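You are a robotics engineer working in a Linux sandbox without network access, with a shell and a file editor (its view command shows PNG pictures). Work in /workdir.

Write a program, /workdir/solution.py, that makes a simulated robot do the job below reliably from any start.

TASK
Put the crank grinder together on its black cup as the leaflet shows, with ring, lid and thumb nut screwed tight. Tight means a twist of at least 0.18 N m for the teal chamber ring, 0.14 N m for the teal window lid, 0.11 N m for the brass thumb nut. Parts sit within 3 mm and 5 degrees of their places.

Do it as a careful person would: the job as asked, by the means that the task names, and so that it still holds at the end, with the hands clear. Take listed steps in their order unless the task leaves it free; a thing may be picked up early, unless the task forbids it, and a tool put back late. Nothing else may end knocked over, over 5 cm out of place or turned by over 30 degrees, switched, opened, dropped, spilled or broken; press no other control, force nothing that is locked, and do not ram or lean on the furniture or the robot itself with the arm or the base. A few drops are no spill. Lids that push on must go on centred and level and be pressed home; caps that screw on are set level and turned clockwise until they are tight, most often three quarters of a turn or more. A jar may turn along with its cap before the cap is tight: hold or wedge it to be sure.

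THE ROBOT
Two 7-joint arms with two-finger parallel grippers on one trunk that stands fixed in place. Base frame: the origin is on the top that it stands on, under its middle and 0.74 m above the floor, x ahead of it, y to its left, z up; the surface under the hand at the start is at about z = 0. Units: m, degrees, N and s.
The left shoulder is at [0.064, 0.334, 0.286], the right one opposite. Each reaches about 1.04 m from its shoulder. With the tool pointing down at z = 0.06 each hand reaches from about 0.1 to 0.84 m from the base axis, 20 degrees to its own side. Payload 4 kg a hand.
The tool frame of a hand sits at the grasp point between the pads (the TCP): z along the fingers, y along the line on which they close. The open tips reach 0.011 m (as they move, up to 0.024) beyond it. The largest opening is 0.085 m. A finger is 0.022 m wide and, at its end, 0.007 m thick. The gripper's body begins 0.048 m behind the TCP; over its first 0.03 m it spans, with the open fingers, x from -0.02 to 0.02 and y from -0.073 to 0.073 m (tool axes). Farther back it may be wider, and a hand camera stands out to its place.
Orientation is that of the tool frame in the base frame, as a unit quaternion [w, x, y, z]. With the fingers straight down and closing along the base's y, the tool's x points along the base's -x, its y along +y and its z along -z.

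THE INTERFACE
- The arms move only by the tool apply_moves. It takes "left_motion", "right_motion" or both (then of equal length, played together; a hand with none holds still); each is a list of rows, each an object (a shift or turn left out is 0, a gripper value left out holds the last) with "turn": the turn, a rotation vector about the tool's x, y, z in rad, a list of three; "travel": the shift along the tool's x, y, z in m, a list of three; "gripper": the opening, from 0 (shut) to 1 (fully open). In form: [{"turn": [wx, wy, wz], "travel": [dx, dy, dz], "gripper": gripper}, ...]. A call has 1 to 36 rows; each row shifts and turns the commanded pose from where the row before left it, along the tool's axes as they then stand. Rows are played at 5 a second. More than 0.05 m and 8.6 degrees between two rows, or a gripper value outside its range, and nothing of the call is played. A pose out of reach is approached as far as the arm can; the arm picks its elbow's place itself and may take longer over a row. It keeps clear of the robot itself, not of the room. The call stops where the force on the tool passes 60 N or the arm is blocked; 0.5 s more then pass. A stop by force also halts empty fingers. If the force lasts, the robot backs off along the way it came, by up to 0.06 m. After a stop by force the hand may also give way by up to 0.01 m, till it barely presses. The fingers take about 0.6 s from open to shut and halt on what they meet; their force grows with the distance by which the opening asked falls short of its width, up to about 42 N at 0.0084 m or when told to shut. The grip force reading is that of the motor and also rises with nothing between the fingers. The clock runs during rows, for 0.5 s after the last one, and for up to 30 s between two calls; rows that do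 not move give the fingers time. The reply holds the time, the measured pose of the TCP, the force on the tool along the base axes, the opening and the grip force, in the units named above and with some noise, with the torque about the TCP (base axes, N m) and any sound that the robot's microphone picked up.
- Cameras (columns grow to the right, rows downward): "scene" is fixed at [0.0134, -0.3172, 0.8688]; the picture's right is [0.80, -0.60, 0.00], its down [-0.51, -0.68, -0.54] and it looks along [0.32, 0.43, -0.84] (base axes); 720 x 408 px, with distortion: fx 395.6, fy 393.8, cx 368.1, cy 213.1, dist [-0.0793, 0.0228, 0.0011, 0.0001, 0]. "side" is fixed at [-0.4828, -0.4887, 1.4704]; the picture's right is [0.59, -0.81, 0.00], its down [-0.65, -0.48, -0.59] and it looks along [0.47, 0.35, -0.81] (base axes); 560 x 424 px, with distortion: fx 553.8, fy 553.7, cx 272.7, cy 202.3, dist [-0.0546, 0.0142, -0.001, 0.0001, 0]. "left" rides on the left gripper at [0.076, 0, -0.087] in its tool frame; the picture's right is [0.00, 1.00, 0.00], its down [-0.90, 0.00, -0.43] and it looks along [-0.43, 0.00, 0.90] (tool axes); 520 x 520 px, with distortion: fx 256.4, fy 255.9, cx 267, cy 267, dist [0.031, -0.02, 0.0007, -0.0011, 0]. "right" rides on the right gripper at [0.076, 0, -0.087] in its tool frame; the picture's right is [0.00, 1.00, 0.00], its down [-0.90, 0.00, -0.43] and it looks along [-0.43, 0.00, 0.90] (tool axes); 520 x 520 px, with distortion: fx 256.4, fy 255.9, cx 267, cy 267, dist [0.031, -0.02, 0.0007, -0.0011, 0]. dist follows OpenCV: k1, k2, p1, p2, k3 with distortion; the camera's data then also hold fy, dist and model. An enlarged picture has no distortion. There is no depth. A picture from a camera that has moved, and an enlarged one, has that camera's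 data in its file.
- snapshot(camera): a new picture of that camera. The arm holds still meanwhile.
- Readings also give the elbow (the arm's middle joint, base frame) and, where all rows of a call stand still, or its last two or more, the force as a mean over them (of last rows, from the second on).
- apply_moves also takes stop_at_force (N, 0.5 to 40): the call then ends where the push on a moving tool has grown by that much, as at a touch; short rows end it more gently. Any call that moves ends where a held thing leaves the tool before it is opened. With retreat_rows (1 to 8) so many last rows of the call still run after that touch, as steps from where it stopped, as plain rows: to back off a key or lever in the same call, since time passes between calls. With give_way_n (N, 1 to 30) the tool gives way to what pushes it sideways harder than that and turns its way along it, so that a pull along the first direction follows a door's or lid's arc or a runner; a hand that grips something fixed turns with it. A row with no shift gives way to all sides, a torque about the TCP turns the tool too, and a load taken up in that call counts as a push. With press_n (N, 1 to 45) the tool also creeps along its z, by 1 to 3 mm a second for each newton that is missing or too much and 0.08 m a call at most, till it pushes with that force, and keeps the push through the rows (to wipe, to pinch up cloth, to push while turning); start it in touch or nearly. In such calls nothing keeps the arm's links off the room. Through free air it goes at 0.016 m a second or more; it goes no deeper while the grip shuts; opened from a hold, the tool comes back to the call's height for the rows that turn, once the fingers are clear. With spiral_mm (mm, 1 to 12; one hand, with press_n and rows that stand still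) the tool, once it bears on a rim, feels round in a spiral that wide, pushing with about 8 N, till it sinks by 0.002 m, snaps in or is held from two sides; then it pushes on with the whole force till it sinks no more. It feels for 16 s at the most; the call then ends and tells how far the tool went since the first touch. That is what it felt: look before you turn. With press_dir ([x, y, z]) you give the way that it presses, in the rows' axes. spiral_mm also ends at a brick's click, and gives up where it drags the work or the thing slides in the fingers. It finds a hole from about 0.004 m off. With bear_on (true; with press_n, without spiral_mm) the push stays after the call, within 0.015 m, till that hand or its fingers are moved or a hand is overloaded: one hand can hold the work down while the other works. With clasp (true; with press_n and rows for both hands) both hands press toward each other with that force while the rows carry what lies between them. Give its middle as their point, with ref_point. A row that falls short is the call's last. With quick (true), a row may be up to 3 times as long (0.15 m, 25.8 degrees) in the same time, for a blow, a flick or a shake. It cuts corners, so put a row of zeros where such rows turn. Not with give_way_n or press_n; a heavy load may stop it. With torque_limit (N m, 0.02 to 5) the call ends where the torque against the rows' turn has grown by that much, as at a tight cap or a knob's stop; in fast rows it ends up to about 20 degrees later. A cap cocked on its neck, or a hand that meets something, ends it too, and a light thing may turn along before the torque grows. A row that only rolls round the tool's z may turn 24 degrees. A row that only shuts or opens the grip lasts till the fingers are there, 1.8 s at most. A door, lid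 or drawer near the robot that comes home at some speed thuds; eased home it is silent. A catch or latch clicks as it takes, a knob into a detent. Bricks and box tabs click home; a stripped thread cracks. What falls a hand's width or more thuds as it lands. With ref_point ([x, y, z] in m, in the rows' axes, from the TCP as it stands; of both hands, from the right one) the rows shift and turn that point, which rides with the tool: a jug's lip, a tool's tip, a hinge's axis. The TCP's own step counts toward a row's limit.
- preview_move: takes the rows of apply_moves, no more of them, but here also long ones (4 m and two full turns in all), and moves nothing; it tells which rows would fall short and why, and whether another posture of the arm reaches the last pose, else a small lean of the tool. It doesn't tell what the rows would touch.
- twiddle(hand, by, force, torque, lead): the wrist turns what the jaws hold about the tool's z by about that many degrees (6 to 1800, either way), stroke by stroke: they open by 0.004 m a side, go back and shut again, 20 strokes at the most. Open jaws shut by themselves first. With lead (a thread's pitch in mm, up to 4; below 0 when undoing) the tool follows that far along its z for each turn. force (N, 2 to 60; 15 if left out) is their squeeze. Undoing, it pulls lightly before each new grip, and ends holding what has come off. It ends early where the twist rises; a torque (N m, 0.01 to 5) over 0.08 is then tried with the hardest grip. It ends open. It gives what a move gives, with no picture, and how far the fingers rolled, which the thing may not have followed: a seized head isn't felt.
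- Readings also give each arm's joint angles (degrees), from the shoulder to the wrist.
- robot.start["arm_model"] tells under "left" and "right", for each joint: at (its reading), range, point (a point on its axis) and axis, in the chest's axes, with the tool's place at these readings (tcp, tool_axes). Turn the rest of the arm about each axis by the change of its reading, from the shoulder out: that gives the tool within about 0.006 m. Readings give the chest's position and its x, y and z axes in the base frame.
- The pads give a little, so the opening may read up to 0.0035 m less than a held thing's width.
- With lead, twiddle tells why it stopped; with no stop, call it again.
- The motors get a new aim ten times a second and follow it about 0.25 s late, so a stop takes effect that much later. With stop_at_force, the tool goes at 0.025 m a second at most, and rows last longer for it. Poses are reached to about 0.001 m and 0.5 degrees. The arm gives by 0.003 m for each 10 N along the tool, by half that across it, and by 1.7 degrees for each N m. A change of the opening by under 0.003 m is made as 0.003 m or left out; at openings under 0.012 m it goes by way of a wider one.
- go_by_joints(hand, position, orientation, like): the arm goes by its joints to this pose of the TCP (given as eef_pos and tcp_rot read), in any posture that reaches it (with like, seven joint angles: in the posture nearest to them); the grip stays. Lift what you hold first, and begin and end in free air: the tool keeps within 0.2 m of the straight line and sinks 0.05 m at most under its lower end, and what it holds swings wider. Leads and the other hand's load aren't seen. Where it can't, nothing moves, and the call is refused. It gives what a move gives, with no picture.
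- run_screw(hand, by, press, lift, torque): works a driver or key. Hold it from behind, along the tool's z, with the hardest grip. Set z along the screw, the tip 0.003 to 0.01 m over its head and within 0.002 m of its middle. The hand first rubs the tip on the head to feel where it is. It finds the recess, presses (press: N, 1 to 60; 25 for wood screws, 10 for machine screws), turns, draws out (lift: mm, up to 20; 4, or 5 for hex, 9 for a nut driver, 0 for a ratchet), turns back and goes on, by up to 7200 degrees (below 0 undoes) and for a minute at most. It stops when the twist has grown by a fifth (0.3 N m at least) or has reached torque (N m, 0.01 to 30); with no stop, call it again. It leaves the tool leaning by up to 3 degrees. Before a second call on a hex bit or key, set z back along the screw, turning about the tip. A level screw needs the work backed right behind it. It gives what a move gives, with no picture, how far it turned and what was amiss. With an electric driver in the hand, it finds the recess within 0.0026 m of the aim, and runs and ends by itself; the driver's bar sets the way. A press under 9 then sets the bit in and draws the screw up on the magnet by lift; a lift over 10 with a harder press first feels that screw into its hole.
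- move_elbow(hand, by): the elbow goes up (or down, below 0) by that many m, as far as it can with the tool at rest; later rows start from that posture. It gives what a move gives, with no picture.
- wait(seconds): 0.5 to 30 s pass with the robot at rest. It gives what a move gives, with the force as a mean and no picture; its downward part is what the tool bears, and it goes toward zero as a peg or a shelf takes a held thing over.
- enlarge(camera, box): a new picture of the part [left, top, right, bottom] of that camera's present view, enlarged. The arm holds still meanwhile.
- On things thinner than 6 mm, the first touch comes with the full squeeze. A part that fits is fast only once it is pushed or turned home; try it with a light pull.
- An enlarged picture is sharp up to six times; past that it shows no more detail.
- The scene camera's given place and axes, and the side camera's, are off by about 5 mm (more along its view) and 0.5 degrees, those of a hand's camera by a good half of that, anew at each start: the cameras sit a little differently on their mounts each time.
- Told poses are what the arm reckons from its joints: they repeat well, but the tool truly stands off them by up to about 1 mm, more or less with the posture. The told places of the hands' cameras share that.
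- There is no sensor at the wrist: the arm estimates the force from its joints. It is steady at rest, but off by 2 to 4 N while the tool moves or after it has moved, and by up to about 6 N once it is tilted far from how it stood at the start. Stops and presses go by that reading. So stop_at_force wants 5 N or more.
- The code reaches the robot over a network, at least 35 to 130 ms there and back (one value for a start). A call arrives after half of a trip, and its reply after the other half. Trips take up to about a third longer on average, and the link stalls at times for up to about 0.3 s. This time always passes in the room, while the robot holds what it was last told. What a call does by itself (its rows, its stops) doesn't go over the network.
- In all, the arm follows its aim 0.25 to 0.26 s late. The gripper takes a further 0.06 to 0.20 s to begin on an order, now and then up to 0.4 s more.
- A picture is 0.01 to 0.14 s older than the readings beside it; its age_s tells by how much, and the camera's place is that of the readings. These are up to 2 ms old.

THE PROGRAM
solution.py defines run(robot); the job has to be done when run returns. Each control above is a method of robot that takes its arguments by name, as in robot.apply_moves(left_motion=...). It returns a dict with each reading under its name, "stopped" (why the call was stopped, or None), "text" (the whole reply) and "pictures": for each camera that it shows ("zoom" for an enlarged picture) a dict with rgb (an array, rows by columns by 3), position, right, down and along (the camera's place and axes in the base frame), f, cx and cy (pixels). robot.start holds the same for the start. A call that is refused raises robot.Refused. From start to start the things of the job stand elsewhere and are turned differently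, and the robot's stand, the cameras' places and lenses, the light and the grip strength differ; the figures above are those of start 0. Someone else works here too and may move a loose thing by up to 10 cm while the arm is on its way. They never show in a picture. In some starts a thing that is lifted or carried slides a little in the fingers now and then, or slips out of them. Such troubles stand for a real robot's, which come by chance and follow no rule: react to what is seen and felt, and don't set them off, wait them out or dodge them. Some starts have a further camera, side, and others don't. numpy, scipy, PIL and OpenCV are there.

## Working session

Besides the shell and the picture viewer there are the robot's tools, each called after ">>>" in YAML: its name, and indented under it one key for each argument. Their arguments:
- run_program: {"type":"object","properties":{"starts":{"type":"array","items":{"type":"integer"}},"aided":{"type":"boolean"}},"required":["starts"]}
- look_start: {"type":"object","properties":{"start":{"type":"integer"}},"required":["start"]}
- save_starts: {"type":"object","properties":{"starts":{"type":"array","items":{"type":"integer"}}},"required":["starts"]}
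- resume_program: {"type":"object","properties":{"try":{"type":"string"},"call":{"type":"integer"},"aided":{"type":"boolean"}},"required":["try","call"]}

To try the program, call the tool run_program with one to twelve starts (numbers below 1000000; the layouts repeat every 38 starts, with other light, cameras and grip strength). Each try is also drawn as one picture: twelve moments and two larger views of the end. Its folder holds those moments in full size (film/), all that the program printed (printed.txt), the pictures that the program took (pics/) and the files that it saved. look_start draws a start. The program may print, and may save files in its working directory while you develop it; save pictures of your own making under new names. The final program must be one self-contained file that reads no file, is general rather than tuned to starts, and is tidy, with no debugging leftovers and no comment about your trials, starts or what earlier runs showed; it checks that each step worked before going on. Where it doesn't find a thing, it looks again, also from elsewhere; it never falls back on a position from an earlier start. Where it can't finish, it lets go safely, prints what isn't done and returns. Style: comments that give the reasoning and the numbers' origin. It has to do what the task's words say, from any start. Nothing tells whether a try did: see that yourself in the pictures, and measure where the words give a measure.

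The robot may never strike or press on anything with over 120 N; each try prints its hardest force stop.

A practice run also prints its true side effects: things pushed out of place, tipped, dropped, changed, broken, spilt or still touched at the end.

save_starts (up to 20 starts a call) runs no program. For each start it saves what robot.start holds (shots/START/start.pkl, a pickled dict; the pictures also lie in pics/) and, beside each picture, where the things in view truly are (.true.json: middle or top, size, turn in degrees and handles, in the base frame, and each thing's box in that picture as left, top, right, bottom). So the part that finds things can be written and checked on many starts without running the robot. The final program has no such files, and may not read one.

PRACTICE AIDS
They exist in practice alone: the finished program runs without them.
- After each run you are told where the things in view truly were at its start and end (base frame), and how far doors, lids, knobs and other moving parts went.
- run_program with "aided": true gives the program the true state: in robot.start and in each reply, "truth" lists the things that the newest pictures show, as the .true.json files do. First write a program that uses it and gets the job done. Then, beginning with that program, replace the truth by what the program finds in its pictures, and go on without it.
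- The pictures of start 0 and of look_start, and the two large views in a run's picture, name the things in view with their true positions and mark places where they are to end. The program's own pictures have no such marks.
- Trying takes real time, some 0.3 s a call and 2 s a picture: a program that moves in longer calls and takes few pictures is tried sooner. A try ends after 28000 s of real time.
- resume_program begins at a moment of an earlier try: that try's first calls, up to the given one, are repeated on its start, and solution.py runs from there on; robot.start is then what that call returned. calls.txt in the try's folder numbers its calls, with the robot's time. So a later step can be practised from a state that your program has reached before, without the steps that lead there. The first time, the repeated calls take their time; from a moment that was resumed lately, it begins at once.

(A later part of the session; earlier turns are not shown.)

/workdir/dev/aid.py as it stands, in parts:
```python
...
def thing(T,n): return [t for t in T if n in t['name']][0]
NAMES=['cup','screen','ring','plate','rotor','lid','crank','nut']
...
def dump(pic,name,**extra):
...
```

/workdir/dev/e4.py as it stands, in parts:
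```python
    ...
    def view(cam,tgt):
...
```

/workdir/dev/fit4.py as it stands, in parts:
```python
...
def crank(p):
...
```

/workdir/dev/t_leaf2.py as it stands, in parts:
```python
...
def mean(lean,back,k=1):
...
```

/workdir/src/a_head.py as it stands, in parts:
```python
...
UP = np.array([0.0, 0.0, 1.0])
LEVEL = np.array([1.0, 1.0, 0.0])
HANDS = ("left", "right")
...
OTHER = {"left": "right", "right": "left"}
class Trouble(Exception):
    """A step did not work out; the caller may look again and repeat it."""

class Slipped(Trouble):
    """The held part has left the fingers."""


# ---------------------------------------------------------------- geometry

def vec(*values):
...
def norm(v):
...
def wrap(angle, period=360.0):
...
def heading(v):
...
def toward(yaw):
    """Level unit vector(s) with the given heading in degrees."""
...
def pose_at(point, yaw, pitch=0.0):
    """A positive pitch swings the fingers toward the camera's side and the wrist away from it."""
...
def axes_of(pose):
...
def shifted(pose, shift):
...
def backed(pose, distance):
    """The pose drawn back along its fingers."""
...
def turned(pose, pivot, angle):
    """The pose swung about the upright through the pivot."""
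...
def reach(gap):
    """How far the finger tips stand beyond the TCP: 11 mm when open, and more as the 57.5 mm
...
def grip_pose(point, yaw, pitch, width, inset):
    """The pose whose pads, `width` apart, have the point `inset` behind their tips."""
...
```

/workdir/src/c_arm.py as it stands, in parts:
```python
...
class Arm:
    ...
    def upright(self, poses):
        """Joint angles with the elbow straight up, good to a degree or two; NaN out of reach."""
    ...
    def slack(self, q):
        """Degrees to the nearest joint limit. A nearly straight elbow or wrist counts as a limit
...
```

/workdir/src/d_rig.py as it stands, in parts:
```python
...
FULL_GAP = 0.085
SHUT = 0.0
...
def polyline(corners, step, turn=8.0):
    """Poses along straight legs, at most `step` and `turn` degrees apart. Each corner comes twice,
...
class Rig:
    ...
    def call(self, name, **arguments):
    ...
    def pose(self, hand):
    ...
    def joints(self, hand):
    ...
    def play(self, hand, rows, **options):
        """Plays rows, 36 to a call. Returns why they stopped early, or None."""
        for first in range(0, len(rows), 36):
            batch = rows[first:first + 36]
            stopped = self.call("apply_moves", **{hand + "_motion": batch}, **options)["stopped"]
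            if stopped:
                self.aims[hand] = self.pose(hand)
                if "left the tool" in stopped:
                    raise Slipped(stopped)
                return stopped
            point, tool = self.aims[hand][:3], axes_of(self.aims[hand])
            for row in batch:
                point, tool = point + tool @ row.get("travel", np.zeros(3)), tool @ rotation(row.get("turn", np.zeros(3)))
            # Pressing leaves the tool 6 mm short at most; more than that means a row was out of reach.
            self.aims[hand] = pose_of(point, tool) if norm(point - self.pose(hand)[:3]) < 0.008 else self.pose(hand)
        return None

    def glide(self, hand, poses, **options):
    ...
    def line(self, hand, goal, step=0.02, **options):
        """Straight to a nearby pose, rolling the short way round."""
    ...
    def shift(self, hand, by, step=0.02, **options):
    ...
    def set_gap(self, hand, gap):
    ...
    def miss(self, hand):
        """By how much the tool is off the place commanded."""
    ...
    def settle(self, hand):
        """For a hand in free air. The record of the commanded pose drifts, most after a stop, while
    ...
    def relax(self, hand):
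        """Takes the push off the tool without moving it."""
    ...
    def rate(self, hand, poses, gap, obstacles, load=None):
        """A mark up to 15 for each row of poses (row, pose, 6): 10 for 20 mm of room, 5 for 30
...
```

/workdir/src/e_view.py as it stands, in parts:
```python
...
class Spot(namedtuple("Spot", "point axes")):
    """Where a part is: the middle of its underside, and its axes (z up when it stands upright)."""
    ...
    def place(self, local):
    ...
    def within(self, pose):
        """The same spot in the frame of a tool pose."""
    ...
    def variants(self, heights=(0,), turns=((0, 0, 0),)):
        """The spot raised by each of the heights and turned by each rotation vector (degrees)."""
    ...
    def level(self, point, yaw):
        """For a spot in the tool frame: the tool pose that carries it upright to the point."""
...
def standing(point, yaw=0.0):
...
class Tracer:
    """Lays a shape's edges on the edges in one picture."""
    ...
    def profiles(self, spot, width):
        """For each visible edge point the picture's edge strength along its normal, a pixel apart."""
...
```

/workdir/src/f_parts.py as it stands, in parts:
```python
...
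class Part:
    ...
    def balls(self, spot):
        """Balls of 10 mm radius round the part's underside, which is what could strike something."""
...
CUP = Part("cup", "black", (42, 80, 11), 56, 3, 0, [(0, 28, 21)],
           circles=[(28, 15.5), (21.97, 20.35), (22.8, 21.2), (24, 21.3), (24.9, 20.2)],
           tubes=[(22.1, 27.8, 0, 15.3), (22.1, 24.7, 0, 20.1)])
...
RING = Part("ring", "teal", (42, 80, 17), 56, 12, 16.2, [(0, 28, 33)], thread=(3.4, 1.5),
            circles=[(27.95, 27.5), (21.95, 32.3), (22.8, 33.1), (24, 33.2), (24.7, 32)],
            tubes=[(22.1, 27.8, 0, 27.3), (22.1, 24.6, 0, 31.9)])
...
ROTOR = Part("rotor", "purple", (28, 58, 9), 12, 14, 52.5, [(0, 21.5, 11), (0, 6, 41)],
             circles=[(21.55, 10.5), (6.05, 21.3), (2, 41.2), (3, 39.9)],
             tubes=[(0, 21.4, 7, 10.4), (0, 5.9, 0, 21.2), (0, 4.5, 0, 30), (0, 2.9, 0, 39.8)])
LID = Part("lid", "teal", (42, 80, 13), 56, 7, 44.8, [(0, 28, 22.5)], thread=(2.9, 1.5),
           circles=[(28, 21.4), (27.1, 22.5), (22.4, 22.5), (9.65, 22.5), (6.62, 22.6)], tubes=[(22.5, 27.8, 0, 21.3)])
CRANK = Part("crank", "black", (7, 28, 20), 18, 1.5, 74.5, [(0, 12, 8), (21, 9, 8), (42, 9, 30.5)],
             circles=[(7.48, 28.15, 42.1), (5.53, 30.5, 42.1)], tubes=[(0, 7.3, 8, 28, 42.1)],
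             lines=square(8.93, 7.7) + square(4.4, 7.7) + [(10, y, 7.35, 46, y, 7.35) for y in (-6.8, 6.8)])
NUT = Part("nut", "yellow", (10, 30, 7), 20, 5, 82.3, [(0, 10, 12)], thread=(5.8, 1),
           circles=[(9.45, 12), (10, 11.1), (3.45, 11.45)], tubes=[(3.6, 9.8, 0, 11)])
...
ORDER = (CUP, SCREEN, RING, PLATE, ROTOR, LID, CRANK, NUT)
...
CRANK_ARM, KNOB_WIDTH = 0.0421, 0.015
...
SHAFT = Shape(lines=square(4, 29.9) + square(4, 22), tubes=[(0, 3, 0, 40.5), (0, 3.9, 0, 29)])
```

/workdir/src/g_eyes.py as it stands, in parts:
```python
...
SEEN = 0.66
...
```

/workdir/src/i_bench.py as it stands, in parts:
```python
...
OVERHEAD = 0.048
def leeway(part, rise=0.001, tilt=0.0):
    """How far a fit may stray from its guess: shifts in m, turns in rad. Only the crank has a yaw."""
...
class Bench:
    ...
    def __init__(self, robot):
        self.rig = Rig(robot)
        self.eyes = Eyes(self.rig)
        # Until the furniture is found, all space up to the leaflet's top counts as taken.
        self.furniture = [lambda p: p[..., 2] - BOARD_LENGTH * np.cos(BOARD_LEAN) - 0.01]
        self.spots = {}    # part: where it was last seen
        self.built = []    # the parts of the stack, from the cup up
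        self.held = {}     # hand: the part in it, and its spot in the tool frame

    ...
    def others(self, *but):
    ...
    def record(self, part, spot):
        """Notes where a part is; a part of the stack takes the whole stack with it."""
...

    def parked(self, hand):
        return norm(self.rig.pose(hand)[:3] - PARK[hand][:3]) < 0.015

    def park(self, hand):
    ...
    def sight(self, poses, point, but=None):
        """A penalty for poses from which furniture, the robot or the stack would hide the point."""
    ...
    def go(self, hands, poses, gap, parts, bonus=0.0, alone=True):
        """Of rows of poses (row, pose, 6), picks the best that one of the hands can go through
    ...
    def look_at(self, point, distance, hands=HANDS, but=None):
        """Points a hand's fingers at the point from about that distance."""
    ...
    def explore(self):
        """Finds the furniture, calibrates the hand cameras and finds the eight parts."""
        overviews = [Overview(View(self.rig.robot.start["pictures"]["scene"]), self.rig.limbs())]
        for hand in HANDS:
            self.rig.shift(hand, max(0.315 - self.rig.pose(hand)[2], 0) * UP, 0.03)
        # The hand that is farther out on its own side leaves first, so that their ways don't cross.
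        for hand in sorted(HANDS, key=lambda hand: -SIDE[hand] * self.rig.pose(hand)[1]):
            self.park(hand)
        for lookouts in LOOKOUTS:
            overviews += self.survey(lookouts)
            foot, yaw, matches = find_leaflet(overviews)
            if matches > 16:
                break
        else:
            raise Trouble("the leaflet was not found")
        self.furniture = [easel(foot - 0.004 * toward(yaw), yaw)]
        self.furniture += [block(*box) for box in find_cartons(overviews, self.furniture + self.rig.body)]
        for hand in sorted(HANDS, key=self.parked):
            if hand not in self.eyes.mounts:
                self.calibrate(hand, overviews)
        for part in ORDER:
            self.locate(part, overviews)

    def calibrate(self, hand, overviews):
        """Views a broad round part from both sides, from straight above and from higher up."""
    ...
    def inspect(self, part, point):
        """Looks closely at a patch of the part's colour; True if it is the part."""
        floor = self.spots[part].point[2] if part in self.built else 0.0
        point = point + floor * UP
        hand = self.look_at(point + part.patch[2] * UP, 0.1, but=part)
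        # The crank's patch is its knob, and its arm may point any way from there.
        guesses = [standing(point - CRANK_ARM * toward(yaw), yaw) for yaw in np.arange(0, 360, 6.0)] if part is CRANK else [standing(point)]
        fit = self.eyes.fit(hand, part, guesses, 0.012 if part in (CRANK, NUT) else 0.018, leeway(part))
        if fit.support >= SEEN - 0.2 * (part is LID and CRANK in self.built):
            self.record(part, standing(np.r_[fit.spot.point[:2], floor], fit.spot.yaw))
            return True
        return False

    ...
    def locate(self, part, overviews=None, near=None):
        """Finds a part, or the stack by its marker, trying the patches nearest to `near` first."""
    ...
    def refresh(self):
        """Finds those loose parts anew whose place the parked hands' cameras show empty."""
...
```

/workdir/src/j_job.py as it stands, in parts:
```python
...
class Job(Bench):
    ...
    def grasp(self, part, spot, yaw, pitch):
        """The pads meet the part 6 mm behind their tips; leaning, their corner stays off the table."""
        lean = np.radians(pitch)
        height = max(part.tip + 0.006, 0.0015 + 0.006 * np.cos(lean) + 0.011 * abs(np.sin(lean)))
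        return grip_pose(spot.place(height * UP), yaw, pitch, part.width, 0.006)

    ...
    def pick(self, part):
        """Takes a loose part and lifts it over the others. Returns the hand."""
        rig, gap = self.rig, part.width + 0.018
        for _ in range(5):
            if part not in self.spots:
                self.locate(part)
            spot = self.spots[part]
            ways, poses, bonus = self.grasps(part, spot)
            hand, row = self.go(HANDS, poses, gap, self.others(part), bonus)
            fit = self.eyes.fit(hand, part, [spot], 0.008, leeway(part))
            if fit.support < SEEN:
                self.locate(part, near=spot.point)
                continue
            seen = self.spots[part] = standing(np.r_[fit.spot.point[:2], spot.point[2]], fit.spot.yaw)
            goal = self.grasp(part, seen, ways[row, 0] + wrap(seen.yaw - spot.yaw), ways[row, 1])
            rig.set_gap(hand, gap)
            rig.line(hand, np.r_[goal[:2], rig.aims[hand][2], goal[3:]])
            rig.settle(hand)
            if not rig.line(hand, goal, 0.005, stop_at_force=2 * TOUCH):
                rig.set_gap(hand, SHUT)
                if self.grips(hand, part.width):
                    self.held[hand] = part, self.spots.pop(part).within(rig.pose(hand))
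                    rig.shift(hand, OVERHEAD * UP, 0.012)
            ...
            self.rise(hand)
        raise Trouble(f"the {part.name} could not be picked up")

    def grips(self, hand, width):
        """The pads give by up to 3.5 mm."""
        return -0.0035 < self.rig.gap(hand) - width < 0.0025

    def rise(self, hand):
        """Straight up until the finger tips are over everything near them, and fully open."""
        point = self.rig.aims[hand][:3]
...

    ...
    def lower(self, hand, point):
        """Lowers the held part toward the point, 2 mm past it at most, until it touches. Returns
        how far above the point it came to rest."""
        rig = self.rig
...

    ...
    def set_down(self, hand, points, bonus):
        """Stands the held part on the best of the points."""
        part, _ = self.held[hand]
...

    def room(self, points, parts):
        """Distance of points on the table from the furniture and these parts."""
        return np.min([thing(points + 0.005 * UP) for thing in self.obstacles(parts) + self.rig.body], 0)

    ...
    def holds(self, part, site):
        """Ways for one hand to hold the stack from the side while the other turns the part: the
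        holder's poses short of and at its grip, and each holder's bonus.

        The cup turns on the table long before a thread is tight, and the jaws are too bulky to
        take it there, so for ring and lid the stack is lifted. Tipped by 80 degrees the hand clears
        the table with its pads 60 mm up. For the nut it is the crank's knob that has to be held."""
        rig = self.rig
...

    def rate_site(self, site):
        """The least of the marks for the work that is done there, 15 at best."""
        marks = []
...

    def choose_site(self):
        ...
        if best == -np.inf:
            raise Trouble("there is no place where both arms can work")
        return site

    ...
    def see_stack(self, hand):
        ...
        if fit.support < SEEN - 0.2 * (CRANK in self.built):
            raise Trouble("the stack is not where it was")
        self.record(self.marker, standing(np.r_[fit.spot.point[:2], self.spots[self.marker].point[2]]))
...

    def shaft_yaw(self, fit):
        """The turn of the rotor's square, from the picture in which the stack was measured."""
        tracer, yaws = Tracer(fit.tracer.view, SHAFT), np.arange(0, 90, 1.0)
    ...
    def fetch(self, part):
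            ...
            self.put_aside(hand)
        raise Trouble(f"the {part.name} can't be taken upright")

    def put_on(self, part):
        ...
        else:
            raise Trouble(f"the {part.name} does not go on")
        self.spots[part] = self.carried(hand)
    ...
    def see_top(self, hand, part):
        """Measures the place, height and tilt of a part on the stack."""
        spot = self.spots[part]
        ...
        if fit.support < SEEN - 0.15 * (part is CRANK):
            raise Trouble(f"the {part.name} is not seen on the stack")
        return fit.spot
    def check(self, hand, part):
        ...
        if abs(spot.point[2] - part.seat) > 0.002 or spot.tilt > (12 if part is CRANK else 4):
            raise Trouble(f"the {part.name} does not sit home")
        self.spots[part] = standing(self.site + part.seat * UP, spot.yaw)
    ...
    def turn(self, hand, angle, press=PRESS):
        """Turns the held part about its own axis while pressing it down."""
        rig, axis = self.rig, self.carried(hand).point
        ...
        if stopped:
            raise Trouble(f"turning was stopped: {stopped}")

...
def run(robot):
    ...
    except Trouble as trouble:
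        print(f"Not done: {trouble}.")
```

```bash
cd /workdir && mkdir -p dev/src_old2 && cp src/*.py dev/src_old2/ && rm src/j_job.py && cat > src/j_hands.py <<'E'


# ---------------------------------------------------------------- picking and setting down

# Where things may be stood: between the arms and before the leaflet, so on the table.
SITES = np.stack(np.meshgrid(np.arange(0.14, 0.47, 0.02), np.arange(-0.2, 0.21, 0.02), [0.0]), -1).reshape(-1, 3)
# A push that means a touch; the reading wanders by up to 4 N while the arm moves.
TOUCH = 6.0
# The jaws open this much wider than a part, to come down round it and to let go of it.
APPROACH, LET_GO = 0.018, 0.014


class Handling(Bench):
    """Taking parts up and standing them down again."""

    def grasp(self, part, spot, yaw, pitch=0.0, by_knob=False):
        """The pads meet the part 6 mm behind their tips; leaning, their corner stays off the table.
        On the crank's knob they stay 5 mm above its arm."""
        out, width, tip = (CRANK_ARM, KNOB_WIDTH, 0.013) if by_knob else (0.0, part.width, part.tip)
        lean = np.radians(pitch)
        height = max(tip + 0.006, 0.0015 + 0.006 * np.cos(lean) + 0.011 * abs(np.sin(lean)))
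        return grip_pose(spot.place(vec(out, 0, height)), yaw, pitch, width, 0.006)

    def grasps(self, part, spot):
        """Each way to take the part (yaw, pitch, by the knob), its poses above and at the part, and a
        bonus. Leaning and knob grips are for tight corners: the part has to be taken anew after them."""
        around = np.arange(0, 360, 10.0)
        yaws = [(0, False), (180, False)] + [(yaw, True) for yaw in around] if part is CRANK else [(yaw, False) for yaw in around]
        ways = np.array([(spot.yaw + yaw, pitch, by_knob) for yaw, by_knob in yaws for pitch in (0, -12, 12, -24, 24, -36, 36)])
        rise = OVERHEAD + 0.008 - part.tip
        poses = np.array([[shifted(pose, rise * UP), pose] for pose in (self.grasp(part, spot, *way) for way in ways)])
        return ways, poses, self.sight(poses[:, 0], spot.point, part) - 7 * ways[:, 1:].any(1) - np.abs(ways[:, 1]) / 8 - 2 * ways[:, 2]

    def pick(self, part):
        """Takes a loose part and lifts it over the others. Returns the hand."""
        rig, gap = self.rig, part.width + APPROACH
        for _ in range(5):
            if part not in self.spots:
                self.locate(part)
            spot = self.spots[part]
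            ways, poses, bonus = self.grasps(part, spot)
            hand, row = self.go(HANDS, poses, gap, self.others(part), bonus)
            fit = self.eyes.fit(hand, part, [spot], 0.008, leeway(part))
            if fit.support < SEEN:
                self.locate(part, near=spot.point)
                continue
            seen = self.spots[part] = Spot(np.r_[fit.spot.point[:2], spot.point[2]], fit.spot.axes)
            yaw, pitch, by_knob = ways[row]
            goal = self.grasp(part, seen, yaw + wrap(seen.yaw - spot.yaw), pitch, by_knob)
            rig.set_gap(hand, gap)
            rig.line(hand, np.r_[goal[:2], rig.aims[hand][2], goal[3:]])
            rig.settle(hand)
            if not rig.line(hand, goal, 0.005, stop_at_force=2 * TOUCH):
                rig.set_gap(hand, SHUT)
                if self.grips(hand, KNOB_WIDTH if by_knob else part.width):
                    self.held[hand] = part, self.spots.pop(part).within(rig.pose(hand))
                    rig.shift(hand, OVERHEAD * UP, 0.012)
                    return hand
                rig.set_gap(hand, gap)
            self.rise(hand)
        raise Trouble(f"the {part.name} could not be picked up")

    def grips(self, hand, width):
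        """The pads give by up to 3.5 mm."""
        return -0.0035 < self.rig.gap(hand) - width < 0.0025

    def empty(self, hand):
        """Whether the fingers have shut on nothing: the thinnest grip is the rotor's 12 mm collar."""
        return self.rig.gap(hand) < 0.003

    def top(self, parts):
        return max([self.spots[part].point[2] + part.height for part in parts] + [OVERHEAD])

    def rise(self, hand):
        """Straight up until the finger tips are over everything near them, and fully open."""
        point = self.rig.aims[hand][:3]
        near = [part for part, spot in self.spots.items() if norm((spot.point - point)[:2]) < 0.09]
        self.rig.shift(hand, max(self.top(near) + 0.012 + reach(self.rig.gap(hand)) - point[2], 0) * UP, 0.015)
        self.rig.set_gap(hand, FULL_GAP)
        self.rig.settle(hand)

    def carried(self, hand):
        return self.held[hand][1].carried(self.rig.pose(hand))

    def regard(self, hand):
        """Measures how the part sits in the fingers; returns whether it could. The part can only
        slide along the pads and turn about the line between them."""
        part, guess = self.held[hand][0], self.carried(hand)
        if self.empty(hand):
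            raise Trouble(f"the {part.name} has left the fingers")
        closing = axes_of(self.rig.pose(hand))[:, 1]
        for scope in (1, 3):
            guesses = guess.variants(0.003 * np.arange(-scope, scope + 1), np.arange(-12 * scope, 12 * scope + 1, 3.0)[:, None] * closing)
            fit = self.eyes.fit(hand, part, guesses, 0.003 * scope, leeway(part, 0.002, 0.05))
            if fit.support >= SEEN:
                self.held[hand] = part, fit.spot.within(self.rig.pose(hand))
                return True
        return False

    def lower(self, hand, point):
        """Lowers the held part toward the point, 2 mm past it at most, until it touches. Returns
        how far above the point it came to rest."""
        rig = self.rig
        goal = self.held[hand][1].level(point - 0.002 * UP, rig.aims[hand][3])
        rig.settle(hand)
        height = np.inf
        # A stop counts once a second push gets no farther: the force reading can stop a move by itself.
        while rig.line(hand, goal, 0.0015, stop_at_force=TOUCH) and rig.pose(hand)[2] < height - 0.001:
            height = rig.pose(hand)[2]
            if self.carried(hand).point[2] < point[2] + 0.001:
                break
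        return self.carried(hand).point[2] - point[2]

    def release(self, hand):
        part, spot = self.held[hand][0], self.carried(hand)
        self.rig.set_gap(hand, part.width + LET_GO)
        del self.held[hand]
        self.record(part, standing(spot.point, spot.yaw if part is CRANK else 0.0))

    def land(self, hand, point):
        """Brings the held part down from above the point until it stands there, and leaves it."""
        part = self.held[hand][0]
        self.regard(hand)
        self.rig.line(hand, self.held[hand][1].level(point + 0.012 * UP, self.rig.aims[hand][3]), 0.01)
        self.lower(hand, point)
        self.release(hand)
        self.record(part, Spot(np.r_[self.spots[part].point[:2], point[2]], self.spots[part].axes))
        self.rise(hand)

    def set_down(self, hand, points, bonus):
        """Stands the held part on the best of the points."""
        self.regard(hand)
        part, inside = self.held[hand]
        yaws = np.arange(0, 360, 30.0)
        poses = np.array([[inside.level(point + height * UP, yaw) for height in (OVERHEAD, 0.004)] for point in points for yaw in yaws])
        row = self.go([hand], poses, part.width + LET_GO, self.spots, np.repeat(bonus, len(yaws)))[1]
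        self.land(hand, points[row // len(yaws)])

    def room(self, points, parts):
        """Distance of points on the table from the furniture and these parts."""
        return np.min([thing(points + 0.005 * UP) for thing in self.obstacles(parts) + self.rig.body], 0)

    def put_aside(self, hand):
        """Stands the held part in a free place that the arms reach upright, 6 cm clear of the work."""
        room = self.room(SITES, self.spots)
        if self.built:
            room = np.minimum(room, norm(SITES - self.site) - 0.06)
        marks = 150 * np.minimum(room, 0.08) - 20 * norm(SITES - vec(0.3, 0, 0))
        best = np.argsort(-marks)[:25]
        self.set_down(hand, SITES[best], marks[best])

    def fetch(self, part):
        """Picks the part by its middle with an upright hand; if need be by way of a free place."""
        for _ in range(3):
            hand = self.pick(part)
            spot = self.held[hand][1].carried(pose_at(vec(0, 0, 0), 0.0))
            if spot.tilt < 8 and norm(spot.point[:2]) < 0.01:
                return hand
            self.put_aside(hand)
        raise Trouble(f"the {part.name} can't be taken upright")
E
cat > src/k_build.py <<'E'


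# ---------------------------------------------------------------- building the stack

# The wrist rolls 175 degrees to either side of having its camera away from the shoulder.
HALF_STROKE = 140.0
# The arm gives 1 mm for 1.8 N, so a pose 4 mm too low presses with about 7 N.
PRESS = 0.004
# Pitches of the holding hand. At 80 degrees its body clears the table with the pads 60 mm up.
STACK_PITCH, KNOB_PITCH = 80.0, 85.0


def stack_grip(point, yaw):
    return grip_pose(point, yaw, STACK_PITCH, CUP.width, 0.01)


def knob_grip(site, yaw):
    """The holder faces the shaft across the knob, with its 22 mm pads just over the crank's arm."""
    return grip_pose(site + (CRANK.seat + 0.02) * UP - CRANK_ARM * toward(yaw), yaw, KNOB_PITCH, KNOB_WIDTH, 0.01)


class Building(Handling):
    """Choosing where to build, and putting each part on."""

    def bearing(self, hand):
        return heading(self.site - self.rig.arms[hand].shoulder)

    def holds(self, part, site):
        """Ways for one hand to hold the stack from the side while the other turns the part: the
        holder's poses short of and at its grip, and each holder's bonus.

        The cup turns on the table long before a thread is tight, and the jaws are too bulky to
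        take it there, so for ring and lid the stack is lifted, as little as will do. For the nut
        it is the crank's knob that has to be held."""
        rig = self.rig
        extras = [0.0] if part is NUT else [0.0, 0.015, 0.03, 0.05]
        ways = np.array([(yaw, extra) for yaw in np.arange(0, 360, 10.0) for extra in extras])
        grips = np.array([knob_grip(site, yaw) if part is NUT else stack_grip(site + (0.06 + extra) * UP, yaw) for yaw, extra in ways])
        tops = np.array([[pose_at(site + 0.125 * UP, yaw + turn) for turn in range(-45, 46, 15)] for yaw, _ in ways])
        bonus = []
        for holder in HANDS:
            turner = OTHER[holder]
            # The two forearms and upper arms, the last twelve balls of each, have to pass each other too.
            (a, a_radii), (b, b_radii) = (rig.arms[hand].balls(rig.arms[hand].upright(poses), FULL_GAP)
                                          for hand, poses in ((holder, grips), (turner, tops[:, 3])))
            apart = (norm(a[:, -12:, None] - b[:, None, -12:]) - a_radii[-12:, None] - b_radii[-12:]).min((1, 2))
            marks = np.repeat(rig.rate(turner, tops[::len(extras)], RING.width + LET_GO, self.furniture), len(extras))
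            bonus.append(np.where(apart > 0.03, marks + 30 * np.minimum(apart, 0.15) - 100 * ways[:, 1] - 19.5, -np.inf))
        return np.array([[backed(grip, 0.06), grip] for grip in grips]), np.array(bonus)

    def rate_site(self, site):
        """The least of the marks for the work that is done there, 15 at best."""
        marks = []
        loose = self.obstacles(self.others(CUP))
        for hand in HANDS:
            yaws = heading(site - self.rig.arms[hand].shoulder) + np.linspace(-HALF_STROKE, HALF_STROKE, 15)
            poses = np.array([[pose_at(site + height * UP, yaw) for yaw in yaws for height in (0.045, 0.14)]])
            marks.append(self.rig.rate(hand, poses, RING.width + LET_GO, loose)[0])
        for part, obstacles in ((RING, loose), (NUT, self.furniture)):
            poses, bonus = self.holds(part, site)
            marks.append((np.array([self.rig.rate(hand, poses, FULL_GAP, obstacles) for hand in HANDS]) + bonus).max())
        return min(marks) - 150 * max(0.065 - self.room(site, self.others(CUP)), 0)

    def choose_site(self):
        """The cup's own place if there is room to work there, else the first place that has."""
        site, best = self.site, self.rate_site(self.site) + 1
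        order = 20 * norm(SITES - vec(0.3, 0, 0)) - 150 * np.minimum(self.room(SITES, self.others(CUP)), 0.075)
        for other in SITES[np.argsort(order)[:40]]:
            if best > 9.5:
                break
            site, best = max((site, best), (other, self.rate_site(other)), key=lambda pair: pair[1])
        if best == -np.inf:
            raise Trouble("there is no place where both arms can work")
        return site

    def place_cup(self):
        if CUP not in self.spots:
            self.locate(CUP)
        site = self.choose_site()
        if norm(site - self.site) > 0:
            self.set_down(self.pick(CUP), site[None], [0.0])
        self.built = [CUP]

    def see_stack(self, hand):
        """Measures where the stack stands."""
        fit = self.eyes.fit(hand, self.marker, [self.spots[self.marker]], 0.008, leeway(self.marker))
        if not self.convincing(fit, self.marker):
            raise Trouble("the stack is not where it was")
        self.record(self.marker, standing(np.r_[fit.spot.point[:2], self.spots[self.marker].point[2]]))
        return fit

    def shaft_yaw(self, fit):
        """The turn of the rotor's square, from the picture in which the stack was measured."""
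        tracer, yaws = Tracer(fit.tracer.view, SHAFT), np.arange(0, 90, 1.0)
        scores = [np.sqrt(np.minimum(tracer.profiles(standing(self.spots[ROTOR].point, yaw), 1)[3], 0.15)).mean() for yaw in yaws]
        return yaws[np.argmax(scores)]

    def deliveries(self, hand):
        """For each yaw the poses beside the stack (low, high, and with the camera over the stack)
        and over it."""
        part, inside = self.held[hand]
        top, aside = self.top(self.built) + 0.012, 0.08 + CRANK_ARM * (part is CRANK)
        return np.array([[inside.level(self.site + height * UP - back * toward(yaw), yaw)
                          for height, back in ((OVERHEAD, aside), (top, aside), (top, 0.07), (top, 0))]
                         for yaw in self.bearing(hand) + np.arange(HALF_STROKE, -HALF_STROKE - 1, -20)])

    def put_on(self, part):
        """Sets a part on the stack; one with a thread gets its first turn with that."""
        rig, hand = self.rig, self.fetch(part)
        poses = self.deliveries(hand)
        # A thread gets the longest first stroke from the first of the yaws.
        row = self.go([hand], poses, part.width + LET_GO, self.built, -0.05 * np.arange(len(poses)))[1]
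        rig.glide(hand, polyline(poses[row, :3], 0.015))
        for _ in range(4):
            fit = self.see_stack(hand)
            if not self.regard(hand) or self.carried(hand).tilt > 15:
                raise Trouble(f"the {part.name} has shifted too far in the fingers")
            inside, aside = self.held[hand][1], rig.aims[hand].copy()
            yaw, top = aside[3], max(self.carried(hand).point[2], self.top(self.built) + 0.01)
            if part is CRANK:
                yaw += wrap(self.shaft_yaw(fit) - inside.carried(inside.level(self.site, yaw)).yaw, 90.0)
            rig.line(hand, inside.level(self.site + top * UP, yaw), 0.015)
            rig.settle(hand)
            rig.line(hand, inside.level(self.site + (top - 0.007) * UP, yaw), 0.004)
            # A part that misses its bore or pin stands at least 3 mm high.
            if self.lower(hand, self.site + (part.seat + part.thread) * UP) < 0.002:
                break
            rig.shift(hand, (top - self.carried(hand).point[2]) * UP, 0.005)
            rig.line(hand, aside, 0.015)
        else:
            raise Trouble(f"the {part.name} does not go on")
        if self.empty(hand):
            raise Trouble(f"the {part.name} has left the fingers")
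        if part.thread:
            self.spots[part] = self.carried(hand)
            self.built.append(part)
            self.turn(hand, -HALF_STROKE - wrap(rig.aims[hand][3] - self.bearing(hand)))
            self.release(hand)
        else:
            self.release(hand)
            self.rise(hand)
            self.check(hand, part)
            self.built.append(part)

    def see_top(self, hand, part):
        """Measures the place, height and tilt of a part on the stack."""
        if part is CRANK:
            # Until the nut holds it, the crank hangs toward its knob by some 7 degrees.
            guesses = [guess for yaw in np.arange(0, 360, 6.0) for guess in
                       standing(self.site + part.seat * UP, yaw).variants(turns=np.outer([0, 7], toward(yaw + 90)))]
        else:
            guesses = standing(self.site + part.seat * UP).variants(np.arange(-0.002, part.thread + 0.0041, 0.002))
        fit = self.eyes.fit(hand, part, guesses, 0.005, leeway(part, 0.003, 0.03))
        if not self.convincing(fit, part):
            raise Trouble(f"the {part.name} is not seen on the stack")
        return fit.spot

    def check(self, hand, part):
        """The task allows 3 mm and 5 degrees; a fit is good to 1 mm and 1 degree."""
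        spot = self.see_top(hand, part)
        if abs(spot.point[2] - part.seat) > 0.002 or spot.tilt > (12 if part is CRANK and NUT not in self.built else 4):
            raise Trouble(f"the {part.name} does not sit home")
        self.spots[part] = standing(self.site + part.seat * UP, spot.yaw)

    def turn(self, hand, angle):
        """Turns the held part about its own axis while pressing it down."""
        rig, axis = self.rig, self.carried(hand).point
        pressed = shifted(rig.aims[hand], -PRESS * UP)
        stopped = rig.glide(hand, [turned(pressed, axis, step) for step in np.linspace(0, angle, int(abs(angle) / 8) + 2)])
        rig.relax(hand)
        if stopped:
            raise Trouble(f"turning was stopped: {stopped}")
E
cat > src/l_screw.py <<'E'


# ---------------------------------------------------------------- screwing

class Screwing(Building):
    """Running threads down with one hand and tightening them with two."""

    def roll_to(self, hand, yaw):
        """Rolls the open, upright hand to the yaw, the way round that the wrist allows."""
        rig = self.rig
        rig.line(hand, pose_at(rig.aims[hand][:3], rig.aims[hand][3]))
        angle = wrap(yaw - self.bearing(hand)) - wrap(rig.aims[hand][3] - self.bearing(hand))
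        count = int(abs(angle) / 20) + 1
        rig.play(hand, [{"turn": [0.0, 0.0, -np.radians(angle) / count]}] * count + [{}])
        rig.settle(hand)

    def hover(self, hands, yaws, alone=True):
        """Brings one of the hands over the stack, at one of the yaws."""
        poses = np.array([[pose_at(self.site + (self.top(self.built) + 0.03) * UP, yaw)] for yaw in yaws])
        return self.go(hands, poses, FULL_GAP, self.spots, alone=alone)[0]

    def take_top(self, hand, part):
        """Shuts the fingers, which stand round or over the top part, on it. Returns how far it
        stands above its seat."""
        rig = self.rig
        guesses = standing(self.site + part.seat * UP).variants(np.arange(-0.002, part.thread + 0.0041, 0.002))
        fit = self.eyes.fit(hand, part, guesses, 0.005, leeway(part, 0.003))
        if fit.support < SEEN:
            raise Trouble(f"the {part.name} is not seen on the stack")
        self.record(part, fit.spot)
        rig.set_gap(hand, part.width + LET_GO)
        goal = self.grasp(part, fit.spot, rig.aims[hand][3])
        rig.line(hand, np.r_[goal[:2], rig.aims[hand][2], goal[3:]])
        rig.line(hand, goal, 0.008)
        rig.set_gap(hand, SHUT)
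        if not self.grips(hand, part.width):
            rig.set_gap(hand, part.width + LET_GO)
            raise Trouble(f"the fingers missed the {part.name}")
        self.held[hand] = part, fit.spot.within(rig.pose(hand))
        return fit.spot.point[2] - part.seat

    def run_down(self, part):
        """Screws with one hand until the part sinks no more. The table's friction holds the stack
        against a free thread, and lets it turn along once the part is seated."""
        near = [hand for hand in HANDS if norm((self.rig.aims[hand][:3] - self.site)[:2]) < 0.02]
        hand = near[0] if near else self.hover(HANDS, range(0, 360, 30))
        lead, heights = part.pitch * 2 * HALF_STROKE / 360, [np.inf, np.inf]
        for _ in range(int(part.thread / lead) + 5):
            self.roll_to(hand, self.bearing(hand) + HALF_STROKE)
            heights.append(self.take_top(hand, part))
            self.turn(hand, -2 * HALF_STROKE)
            self.release(hand)
            if heights[-1] < 0.3 * lead or heights[-3] - heights[-1] < 0.5 * lead:
                break
        self.rise(hand)
        if heights[-1] > part.thread - 0.001:
            self.built.remove(part)
            raise Trouble(f"the {part.name}'s thread does not catch")

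    def take_stations(self, part):
        """Brings the holder up to the stack from the side and the turner over it, with its camera
        away from the holder. Returns them and the holder's grip."""
        self.refresh()
        poses, bonus = self.holds(part, self.site)
        gap = KNOB_WIDTH + 0.025 if part is NUT else FULL_GAP
        holder, row = self.go(HANDS, poses, gap, self.others(*self.built), bonus)
        self.rig.set_gap(holder, gap)
        grip = poses[row, 1]
        return holder, self.hover([OTHER[holder]], [grip[3] + 40], alone=False), grip

    def back_off(self, holder):
        self.rig.set_gap(holder, self.rig.gap(holder) + 0.025)
        self.rig.line(holder, backed(self.rig.aims[holder], 0.06), 0.015)

    def wind(self, turner, sweep, piece, twist):
        """Turns clockwise piece by piece, and yields the twists that were felt so far."""
        axis, felt = self.carried(turner).point, []
        for _ in range(int(sweep / piece)):
            self.rig.glide(turner, [turned(self.rig.aims[turner], axis, -piece * share) for share in (0.5, 1)])
            felt.append(twist())
            yield felt

    def tighten(self, part):
        """Tightens the ring against the cup or the lid against the ring, with the stack lifted."""
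        rig = self.rig
        holder, turner, grip = self.take_stations(part)
        # The pads are 22 mm broad: at these heights on the stack they touch the one part below.
        pad = 0.002 if part is RING else 0.03
        self.take_top(turner, part)
        rig.shift(turner, ((grip - stack_grip(self.site, grip[3]))[2] - pad) * UP, 0.008)
        if not self.regard(turner):
            raise Trouble("the stack has shifted in the fingers")
        rig.line(holder, stack_grip(self.carried(turner).point + (pad - part.seat) * UP, grip[3]), 0.01)
        rig.set_gap(holder, SHUT)
        if not self.grips(holder, CUP.width):
            raise Trouble("the holding hand missed the stack")
        for stroke in range(6):
            if stroke:
                rig.set_gap(turner, part.width + LET_GO)
                self.roll_to(turner, grip[3] + 40)
                rig.set_gap(turner, SHUT)
            rig.call("wait", seconds=0.5)
            rest = rig.state[turner + "_torque"][2]
            # The turning wrist reads up to 0.2 N m too much, so it takes 0.65 N m once, or 0.38 N m
            # for 12 degrees on end: that is where a weak grip slips on the rim.
            if any(felt[-1] > 0.65 or sum(felt[-6:]) > 6 * 0.38
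                   for felt in self.wind(turner, 80, 2, lambda: rig.state[turner + "_torque"][2] - rest)):
                break
        else:
            raise Trouble(f"the {part.name} does not get tight")
        self.back_off(holder)
        self.land(turner, self.site + part.seat * UP)
        self.check(turner, part)
        self.park(turner)
        self.park(holder)

    def present_knob(self, turner, yaw):
        """Brings the knob round to face a holder with that yaw: the seated nut takes the crank
        along. Returns the yaw that the holder then needs."""
        for _ in range(6):
            self.see_stack(turner)
            self.spots[CRANK] = standing(self.site + CRANK.seat * UP, self.see_top(turner, CRANK).yaw)
            ahead = (self.spots[CRANK].yaw - yaw - 170) % 360 - 10
            if ahead < 10:
                return yaw + ahead
            self.roll_to(turner, self.bearing(turner) + min(ahead / 2, HALF_STROKE))
            self.take_top(turner, NUT)
            self.turn(turner, -min(ahead, 2 * HALF_STROKE))
            self.release(turner)
            self.rise(turner)
        raise Trouble("the knob does not come round")

    def centre_crank(self, holder, turner):
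        """The square leaves the crank 5.3 degrees of play either way. With the rotor pressed still,
        the knob goes to one end of it and back to the middle, and 3 degrees on for the cage's slack."""
        rig = self.rig
        rig.shift(turner, -PRESS * UP)
        for angle in (-14, 8.3):
            rig.glide(holder, [turned(rig.aims[holder], self.site, angle * share) for share in np.linspace(0, 1, 6)[1:]])

    def tighten_nut(self):
        """Tightens the nut against the crank. Jaws that stand loosely round the knob, as a cage,
        bear a plain force, and that force times the crank's arm is the twist."""
        rig = self.rig
        holder, turner, grip = self.take_stations(NUT)
        grip = knob_grip(self.site, self.present_knob(turner, grip[3]))
        rig.line(holder, backed(grip, 0.035), 0.01)
        rig.line(holder, grip, 0.007)
        rig.set_gap(holder, SHUT)
        if not self.grips(holder, KNOB_WIDTH):
            raise Trouble("the holding hand missed the knob")

        def twist():
            return CRANK_ARM * np.cross(toward(rig.pose(holder)[3]), rig.state[holder + "_wrist_force"])[2]

        most = 0.0
        for stroke in range(5):
            # Short strokes with the jaws across the crank: slipping pads would let the nut walk out.
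            self.roll_to(turner, grip[3] + 22)
            rest = twist()
            self.take_top(turner, NUT)
            if not stroke:
                self.centre_crank(holder, turner)
                rig.set_gap(holder, KNOB_WIDTH + 0.004)
                rig.call("wait", seconds=0.5)
                rest = twist()
            for felt in self.wind(turner, 45, 5, lambda: twist() - rest):
                most = max(most, felt[-1])
                if most > 0.22:
                    break
            rig.relax(turner)
            self.release(turner)
            if most > 0.22:
                break
        self.back_off(holder)
        self.rise(turner)
        if most < 0.13:
            raise Trouble("the nut does not get tight")
        self.check(turner, NUT)
        self.check(turner, CRANK)
        self.park(turner)
        self.park(holder)
E
cat > src/m_job.py <<'E'


# ---------------------------------------------------------------- the job

TRIES = 6


class Job(Screwing):
    """The leaflet's steps in their order, and what is done when one goes wrong."""

    def mount(self, part):
        if not self.built:
            self.place_cup()
        if part not in self.built:
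            self.put_on(part)
        if part.thread:
            self.run_down(part)
            self.tighten_nut() if part is NUT else self.tighten(part)

    def let_go(self):
        """Stands down what the hands hold and takes them out of the way."""
        rig = self.rig
        for hand in HANDS:
            if axes_of(rig.aims[hand])[2, 2] > -0.5:
                # A holder may bear the lifted stack, so the turner takes that over first.
                if OTHER[hand] in self.held:
                    rig.set_gap(OTHER[hand], SHUT)
                self.back_off(hand)
        for hand, (part, _) in list(self.held.items()):
            spot = self.carried(hand)
            if self.empty(hand):
                del self.held[hand]
                self.record(part, standing(spot.point * LEVEL + part.seat * (part in self.built) * UP, spot.yaw))
            elif part not in self.built:
                rig.shift(hand, max(self.top(self.built) + 0.012 - spot.point[2], 0) * UP, 0.005)
                self.put_aside(hand)
            elif spot.point[2] > part.seat + part.thread + 0.005:
                self.land(hand, self.site + part.seat * UP)
            else:
                self.release(hand)
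        for hand in HANDS:
            if axes_of(rig.aims[hand])[2, 2] < -0.5:
                self.rise(hand)
        for hand in sorted(HANDS, key=lambda hand: axes_of(rig.aims[hand])[2, 2]):
            self.park(hand)

    def lies_on_stack(self, part):
        """Looks for a part that has come to rest on the stack, level or askew."""
        hand = self.look_at(self.site + self.top(self.built) * UP, 0.1)
        heights = np.arange(part.seat, self.top(self.built) + 0.008, 0.004)
        leans = [(0, 0, 0)] + [lean * toward(yaw) for lean in (10, 20) for yaw in np.arange(0, 360, 45.0)]
        yaws = np.arange(0, 360, 10.0) if part is CRANK else [0.0]
        guesses = [guess for yaw in yaws for guess in standing(self.site, yaw).variants(heights, [10 * toward(yaw + 90.0)] if part is CRANK else leans)]
        fit = self.eyes.fit(hand, part, guesses, 0.02, leeway(part, 0.003, 0.08))
        if fit.support >= SEEN:
            self.spots[part] = fit.spot
        return fit.support >= SEEN

    def recover(self, part):
        """Frees the hands, and finds the stack and the part in question anew."""
        self.let_go()
        loose = part in self.spots and part not in self.built
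        if self.built:
            if loose and norm((self.spots[part].point - self.site)[:2]) < 0.05 and self.lies_on_stack(part):
                return
            self.locate(self.marker, near=self.site)
            if self.built == [CUP]:
                self.built = []
        if loose:
            self.locate(part, near=self.spots[part].point * LEVEL)

    def assemble(self):
        """Returns the parts that are not done."""
        for index, part in enumerate(ORDER):
            for attempt in range(TRIES):
                try:
                    if attempt:
                        self.recover(part)
                    if not self.explored:
                        self.explore()
                    self.mount(part)
                    break
                except Trouble as trouble:
                    print(f"At the {part.name}: {trouble}.")
            else:
                return ORDER[index:]
        return ()


def run(robot):
    job = Job(robot)
    left = job.assemble()
    if not left:
        print("The grinder is assembled and its three threads are tight.")
        return
    try:
        job.let_go()
    except Trouble as trouble:
        print(f"Letting go: {trouble}.")
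    print("Not done: " + ", ".join(part.name for part in left) + ".")
E
python3 - <<'E'
import re
def sub(f,a,b):
    s=open(f).read(); assert a in s,(f,a); open(f,'w').write(s.replace(a,b))
sub('src/a_head.py','''

class Slipped(Trouble):
    """The held part has left the fingers."""
''','')
sub('src/d_rig.py','raise Slipped(stopped)','raise Trouble("the part has slipped out of the fingers")')
sub('src/i_bench.py','''        self.spots = {}    # part''','''        self.explored = False
        self.spots = {}    # part''')
sub('src/i_bench.py','''        for part in ORDER:
            self.locate(part, overviews)
''','''        for part in ORDER:
            self.locate(part, overviews)
        self.explored = True
''')
sub('src/i_bench.py','''        if fit.support >= SEEN - 0.2 * (part is LID and CRANK in self.built):''','''        if self.convincing(fit, part):''')
sub('src/i_bench.py','''    def parked(self, hand):''','''    def convincing(self, fit, part):
        """On the stack the crank hides a quarter of the lid's edges, and the nut as much of the crank's."""
        covered = part in (LID, CRANK) and ORDER[ORDER.index(part) + 1] in self.built
        return fit.support >= SEEN * (0.75 if covered else 1.0)

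    def parked(self, hand):''')
E
cat > dev/hook.py <<'E'
import traceback, os
JOB=[None]; K=[0]; TRUTH={}; LOG=open('log.txt','w'); _print=print
def log(*a):
    j=JOB[0]; _print(f"[{j.rig.state['time_s']:.0f}]" if j else '',*a,flush=True,file=LOG)
def print(*a): log('!!',*a); _print(f"[{JOB[0].rig.state['time_s']:.0f}]",*a,flush=True)
def mm(v): return np.round(np.array(v)*1000,1)
def tr(*names):
    return ' '.join(f"{n}{tuple(TRUTH[n]['centre'])}y{TRUTH[n]['yaw']:.0f}t{TRUTH[n]['tilt']}z{TRUTH[n]['foot_top_z'][0]}" for n in names if n in TRUTH)
def wrapm(cls,name,before=None,after=None):
    f=getattr(cls,name)
    def g(self,*a,**k):
        if before: before(self,*a,**k)
        r=f(self,*a,**k)
        if after: after(r,self,*a,**k)
        return r
    setattr(cls,name,g)
def nm(a): return [getattr(x,'name',None) or (np.round(x,3).tolist() if isinstance(x,(np.ndarray,float)) and np.size(x)<7 else x if isinstance(x,(str,int)) else '.') for x in a]
NCALL=[0]
def _call(r,s,name,**k):
    NCALL[0]+=1
    for t in r.get('truth') or []:
        for n in NAMES:
            if t['name'].endswith(n) or (n=='screen' and 'screen' in t['name']) or (n=='plate' and 'plate' in t['name']): TRUTH[n]=t
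    if r.get('stopped'): log('   stopped:',r['stopped'][:100],'call',NCALL[0])
    for l in r.get('text','').split('\n'):
        if 'sound' in l.lower() or 'thud' in l or 'click' in l or 'crack' in l: log('   SOUND',l[:120])
wrapm(Rig,'call',after=_call)
def _fit(r,s,hand,part,guesses,*a):
    K[0]+=1; v=r.tracer.view; n=f'v{K[0]:03d}_{part.name}'
    dump(v.picture,n,pose=v.tool,mount=s.mounts.get(hand),gap=r.tracer.gap,spot=tuple(r.spot),guesses=[tuple(g) for g in guesses],part=part.name,args=a,truth=dict(TRUTH))
    t=TRUTH.get(part.name); e=''
    if t: e=f" true-err {mm(r.spot.point-(np.array(t['centre'])*LEVEL-(0.0205*toward(t['yaw']) if part is CRANK else 0)+t['foot_top_z'][0]*UP))} t{t['tilt']}"+(f" dyaw {wrap(r.spot.yaw-t['yaw']):.1f}" if part is CRANK else '')
    log(f' fit {n} {hand[0]} su {r.support:.2f} at {mm(r.spot.point)} tilt {r.spot.tilt:.1f}'+e)
wrapm(Eyes,'fit',after=_fit)
wrapm(Eyes,'calibrate',after=lambda r,s,h,f:log('mount',h,mm(s.mounts[h])))
def _init(r,s,robot): JOB[0]=s
wrapm(Bench,'__init__',after=_init)
def _ov(r,s,hand):
    K[0]+=1; dump(r.view.picture,f'v{K[0]:03d}_wide',pose=r.view.tool,mount=s.eyes.mounts.get(hand),joints={h:s.rig.joints(h) for h in HANDS},hand=hand,truth=dict(TRUTH))
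wrapm(Bench,'overview',after=_ov)
def state(s,name):
    pickle.dump(dict(spots={p.name:tuple(v) for p,v in s.spots.items()},built=[p.name for p in s.built],held={h:(p.name,tuple(v)) for h,(p,v) in s.held.items()},mounts=s.eyes.mounts,aims=s.rig.aims,furn=FURN,
        first={h:({k:v for k,v in f.picture.items() if k!='rgb'},f.tool) for h,f in s.eyes.first.items()},call=NCALL[0],model=s.rig.robot.start['arm_model'],reading={k:v for k,v in s.rig.state.items() if k not in('pictures',)}),open(f'state_{NCALL[0]}_{name}.pk','wb'))
FURN={}
_fl,_fc=find_leaflet,find_cartons
def find_leaflet(o): r=_fl(o); FURN['leaflet']=r; log('leaflet',r); return r
def find_cartons(o,f): r=_fc(o,f); FURN['cartons']=r; log('cartons',[(c[:2].round(3).tolist(),round(y),np.round(z[:2],2).tolist()) for c,y,z in r]); return r
for n in ('place_cup','put_on','run_down','tighten','tighten_nut','recover'):
    wrapm(Job,n,before=lambda s,*a,n=n,**k:(log('##',n,nm(a),'call',NCALL[0]),state(s,n+''.join('_'+x.name for x in a if hasattr(x,'name')))))
for n in ('pick','put_aside','locate','let_go','lies_on_stack'):
    wrapm(Job,n,before=lambda s,*a,n=n,**k:log('#',n,nm(a)))
wrapm(Job,'choose_site',after=lambda r,s:log('site',r,'cup',s.site))
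wrapm(Bench,'go',after=lambda r,s,*a,**k:log('  go',r[0],np.round(s.rig.pose(r[0]),3),'q',s.rig.joints(r[0]).round().astype(int)))
wrapm(Job,'lower',before=lambda s,h,p:log('  lower from',mm(s.carried(h).point-p),'miss',mm(s.rig.miss(h))),after=lambda r,s,h,p:log('  lowered',mm(s.carried(h).point-p),'F',s.rig.state[h+'_wrist_force']))
wrapm(Job,'grips',after=lambda r,s,h,w:log('  gap',h,mm(s.rig.gap(h)),'N',s.rig.state[h+'_grip_force'],r))
wrapm(Job,'take_top',after=lambda r,s,h,p,*a:log('  top height',mm(r),tr(p.name,'cup') if p is not NUT else tr('nut','crank','rotor')))
_wind=Job.wind
def wind(s,t,sweep,piece,twist):
    h=OTHER[t]; W=[]; f=lambda v:' '.join(f'{x:.2f}' for x in v); nut=s.held[t][0] is NUT
    def rd():
        F,T=(np.array(s.rig.state[h+n]) for n in ('_wrist_force','_torque'))
        W.append((-T[2]-np.cross(s.rig.pose(h)[:3]-s.site,F)[2],s.rig.gap(t),s.rig.gap(h)))
    def truth():
        if 'truth' in s.rig.robot.start: s.rig.call('snapshot',camera=t); log('  truth',tr('cup','ring','lid') if not nut else tr('nut','crank','rotor'))
    truth(); rd(); felt=[]
    try:
        for felt in _wind(s,t,sweep,piece,twist):
            rd(); yield felt
    finally:
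        w=np.array(W); log('  wind',f(felt),'' if nut else '\n   holder '+f(w[1:,0]-w[0,0]),'\n     gaps',*mm(w[[0,-1],1]),'| h',*mm(w[[0,-1],2])); truth()
Job.wind=wind
_run=run
def run(robot):
    t0=time.time()
    try: _run(robot)
    except Exception: _print(traceback.format_exc()[-600:]); log(traceback.format_exc())
    print('END calls',NCALL[0],'real',round(time.time()-t0),'cpu',round(time.process_time()))
E
sed -i "s/    if 'arm_model' not in robot.start.*/    robot.start['arm_model']=d['model']/; s/    for k,v in d.get('more'.*/    j.explored=True/" dev/resume.py
dev/build.sh dev/aid.py dev/hook.py && python3 dev/t_plan.py 16 23 27; head -5 dev/off.py
```

```text
1854 solution.py
16 cup [0.35 0.24] 4.0 -> [ 0.22 -0.1 ] 9.6 (2.5s) lid:R-36/14.9/3.4 crank:L-12/13.6/3.1
23 cup [0.36 0.25] 5.1 -> [ 0.24 -0.12] 10.7 (2.7s) lid:R12/15.0/6.5 crank:L-12/15.0/4.5
27 cup [0.3  0.19] 7.7 -> [0.3  0.19] 7.7 (3.0s) rotor:R-12/11.7/3.2 crank:L0/15.0/6.0 nut:L-12/13.6/5.1
import glob,sys,os,pickle,json,time
for f in sorted(glob.glob('/workdir/src/[a-y]_*.py')): exec(compile(open(f).read(),f,'exec'))
exec(open('/workdir/dev/aid.py').read())
sys.path.insert(0,'/workdir/dev'); from mont import mont
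def load(name,mount=None):
```

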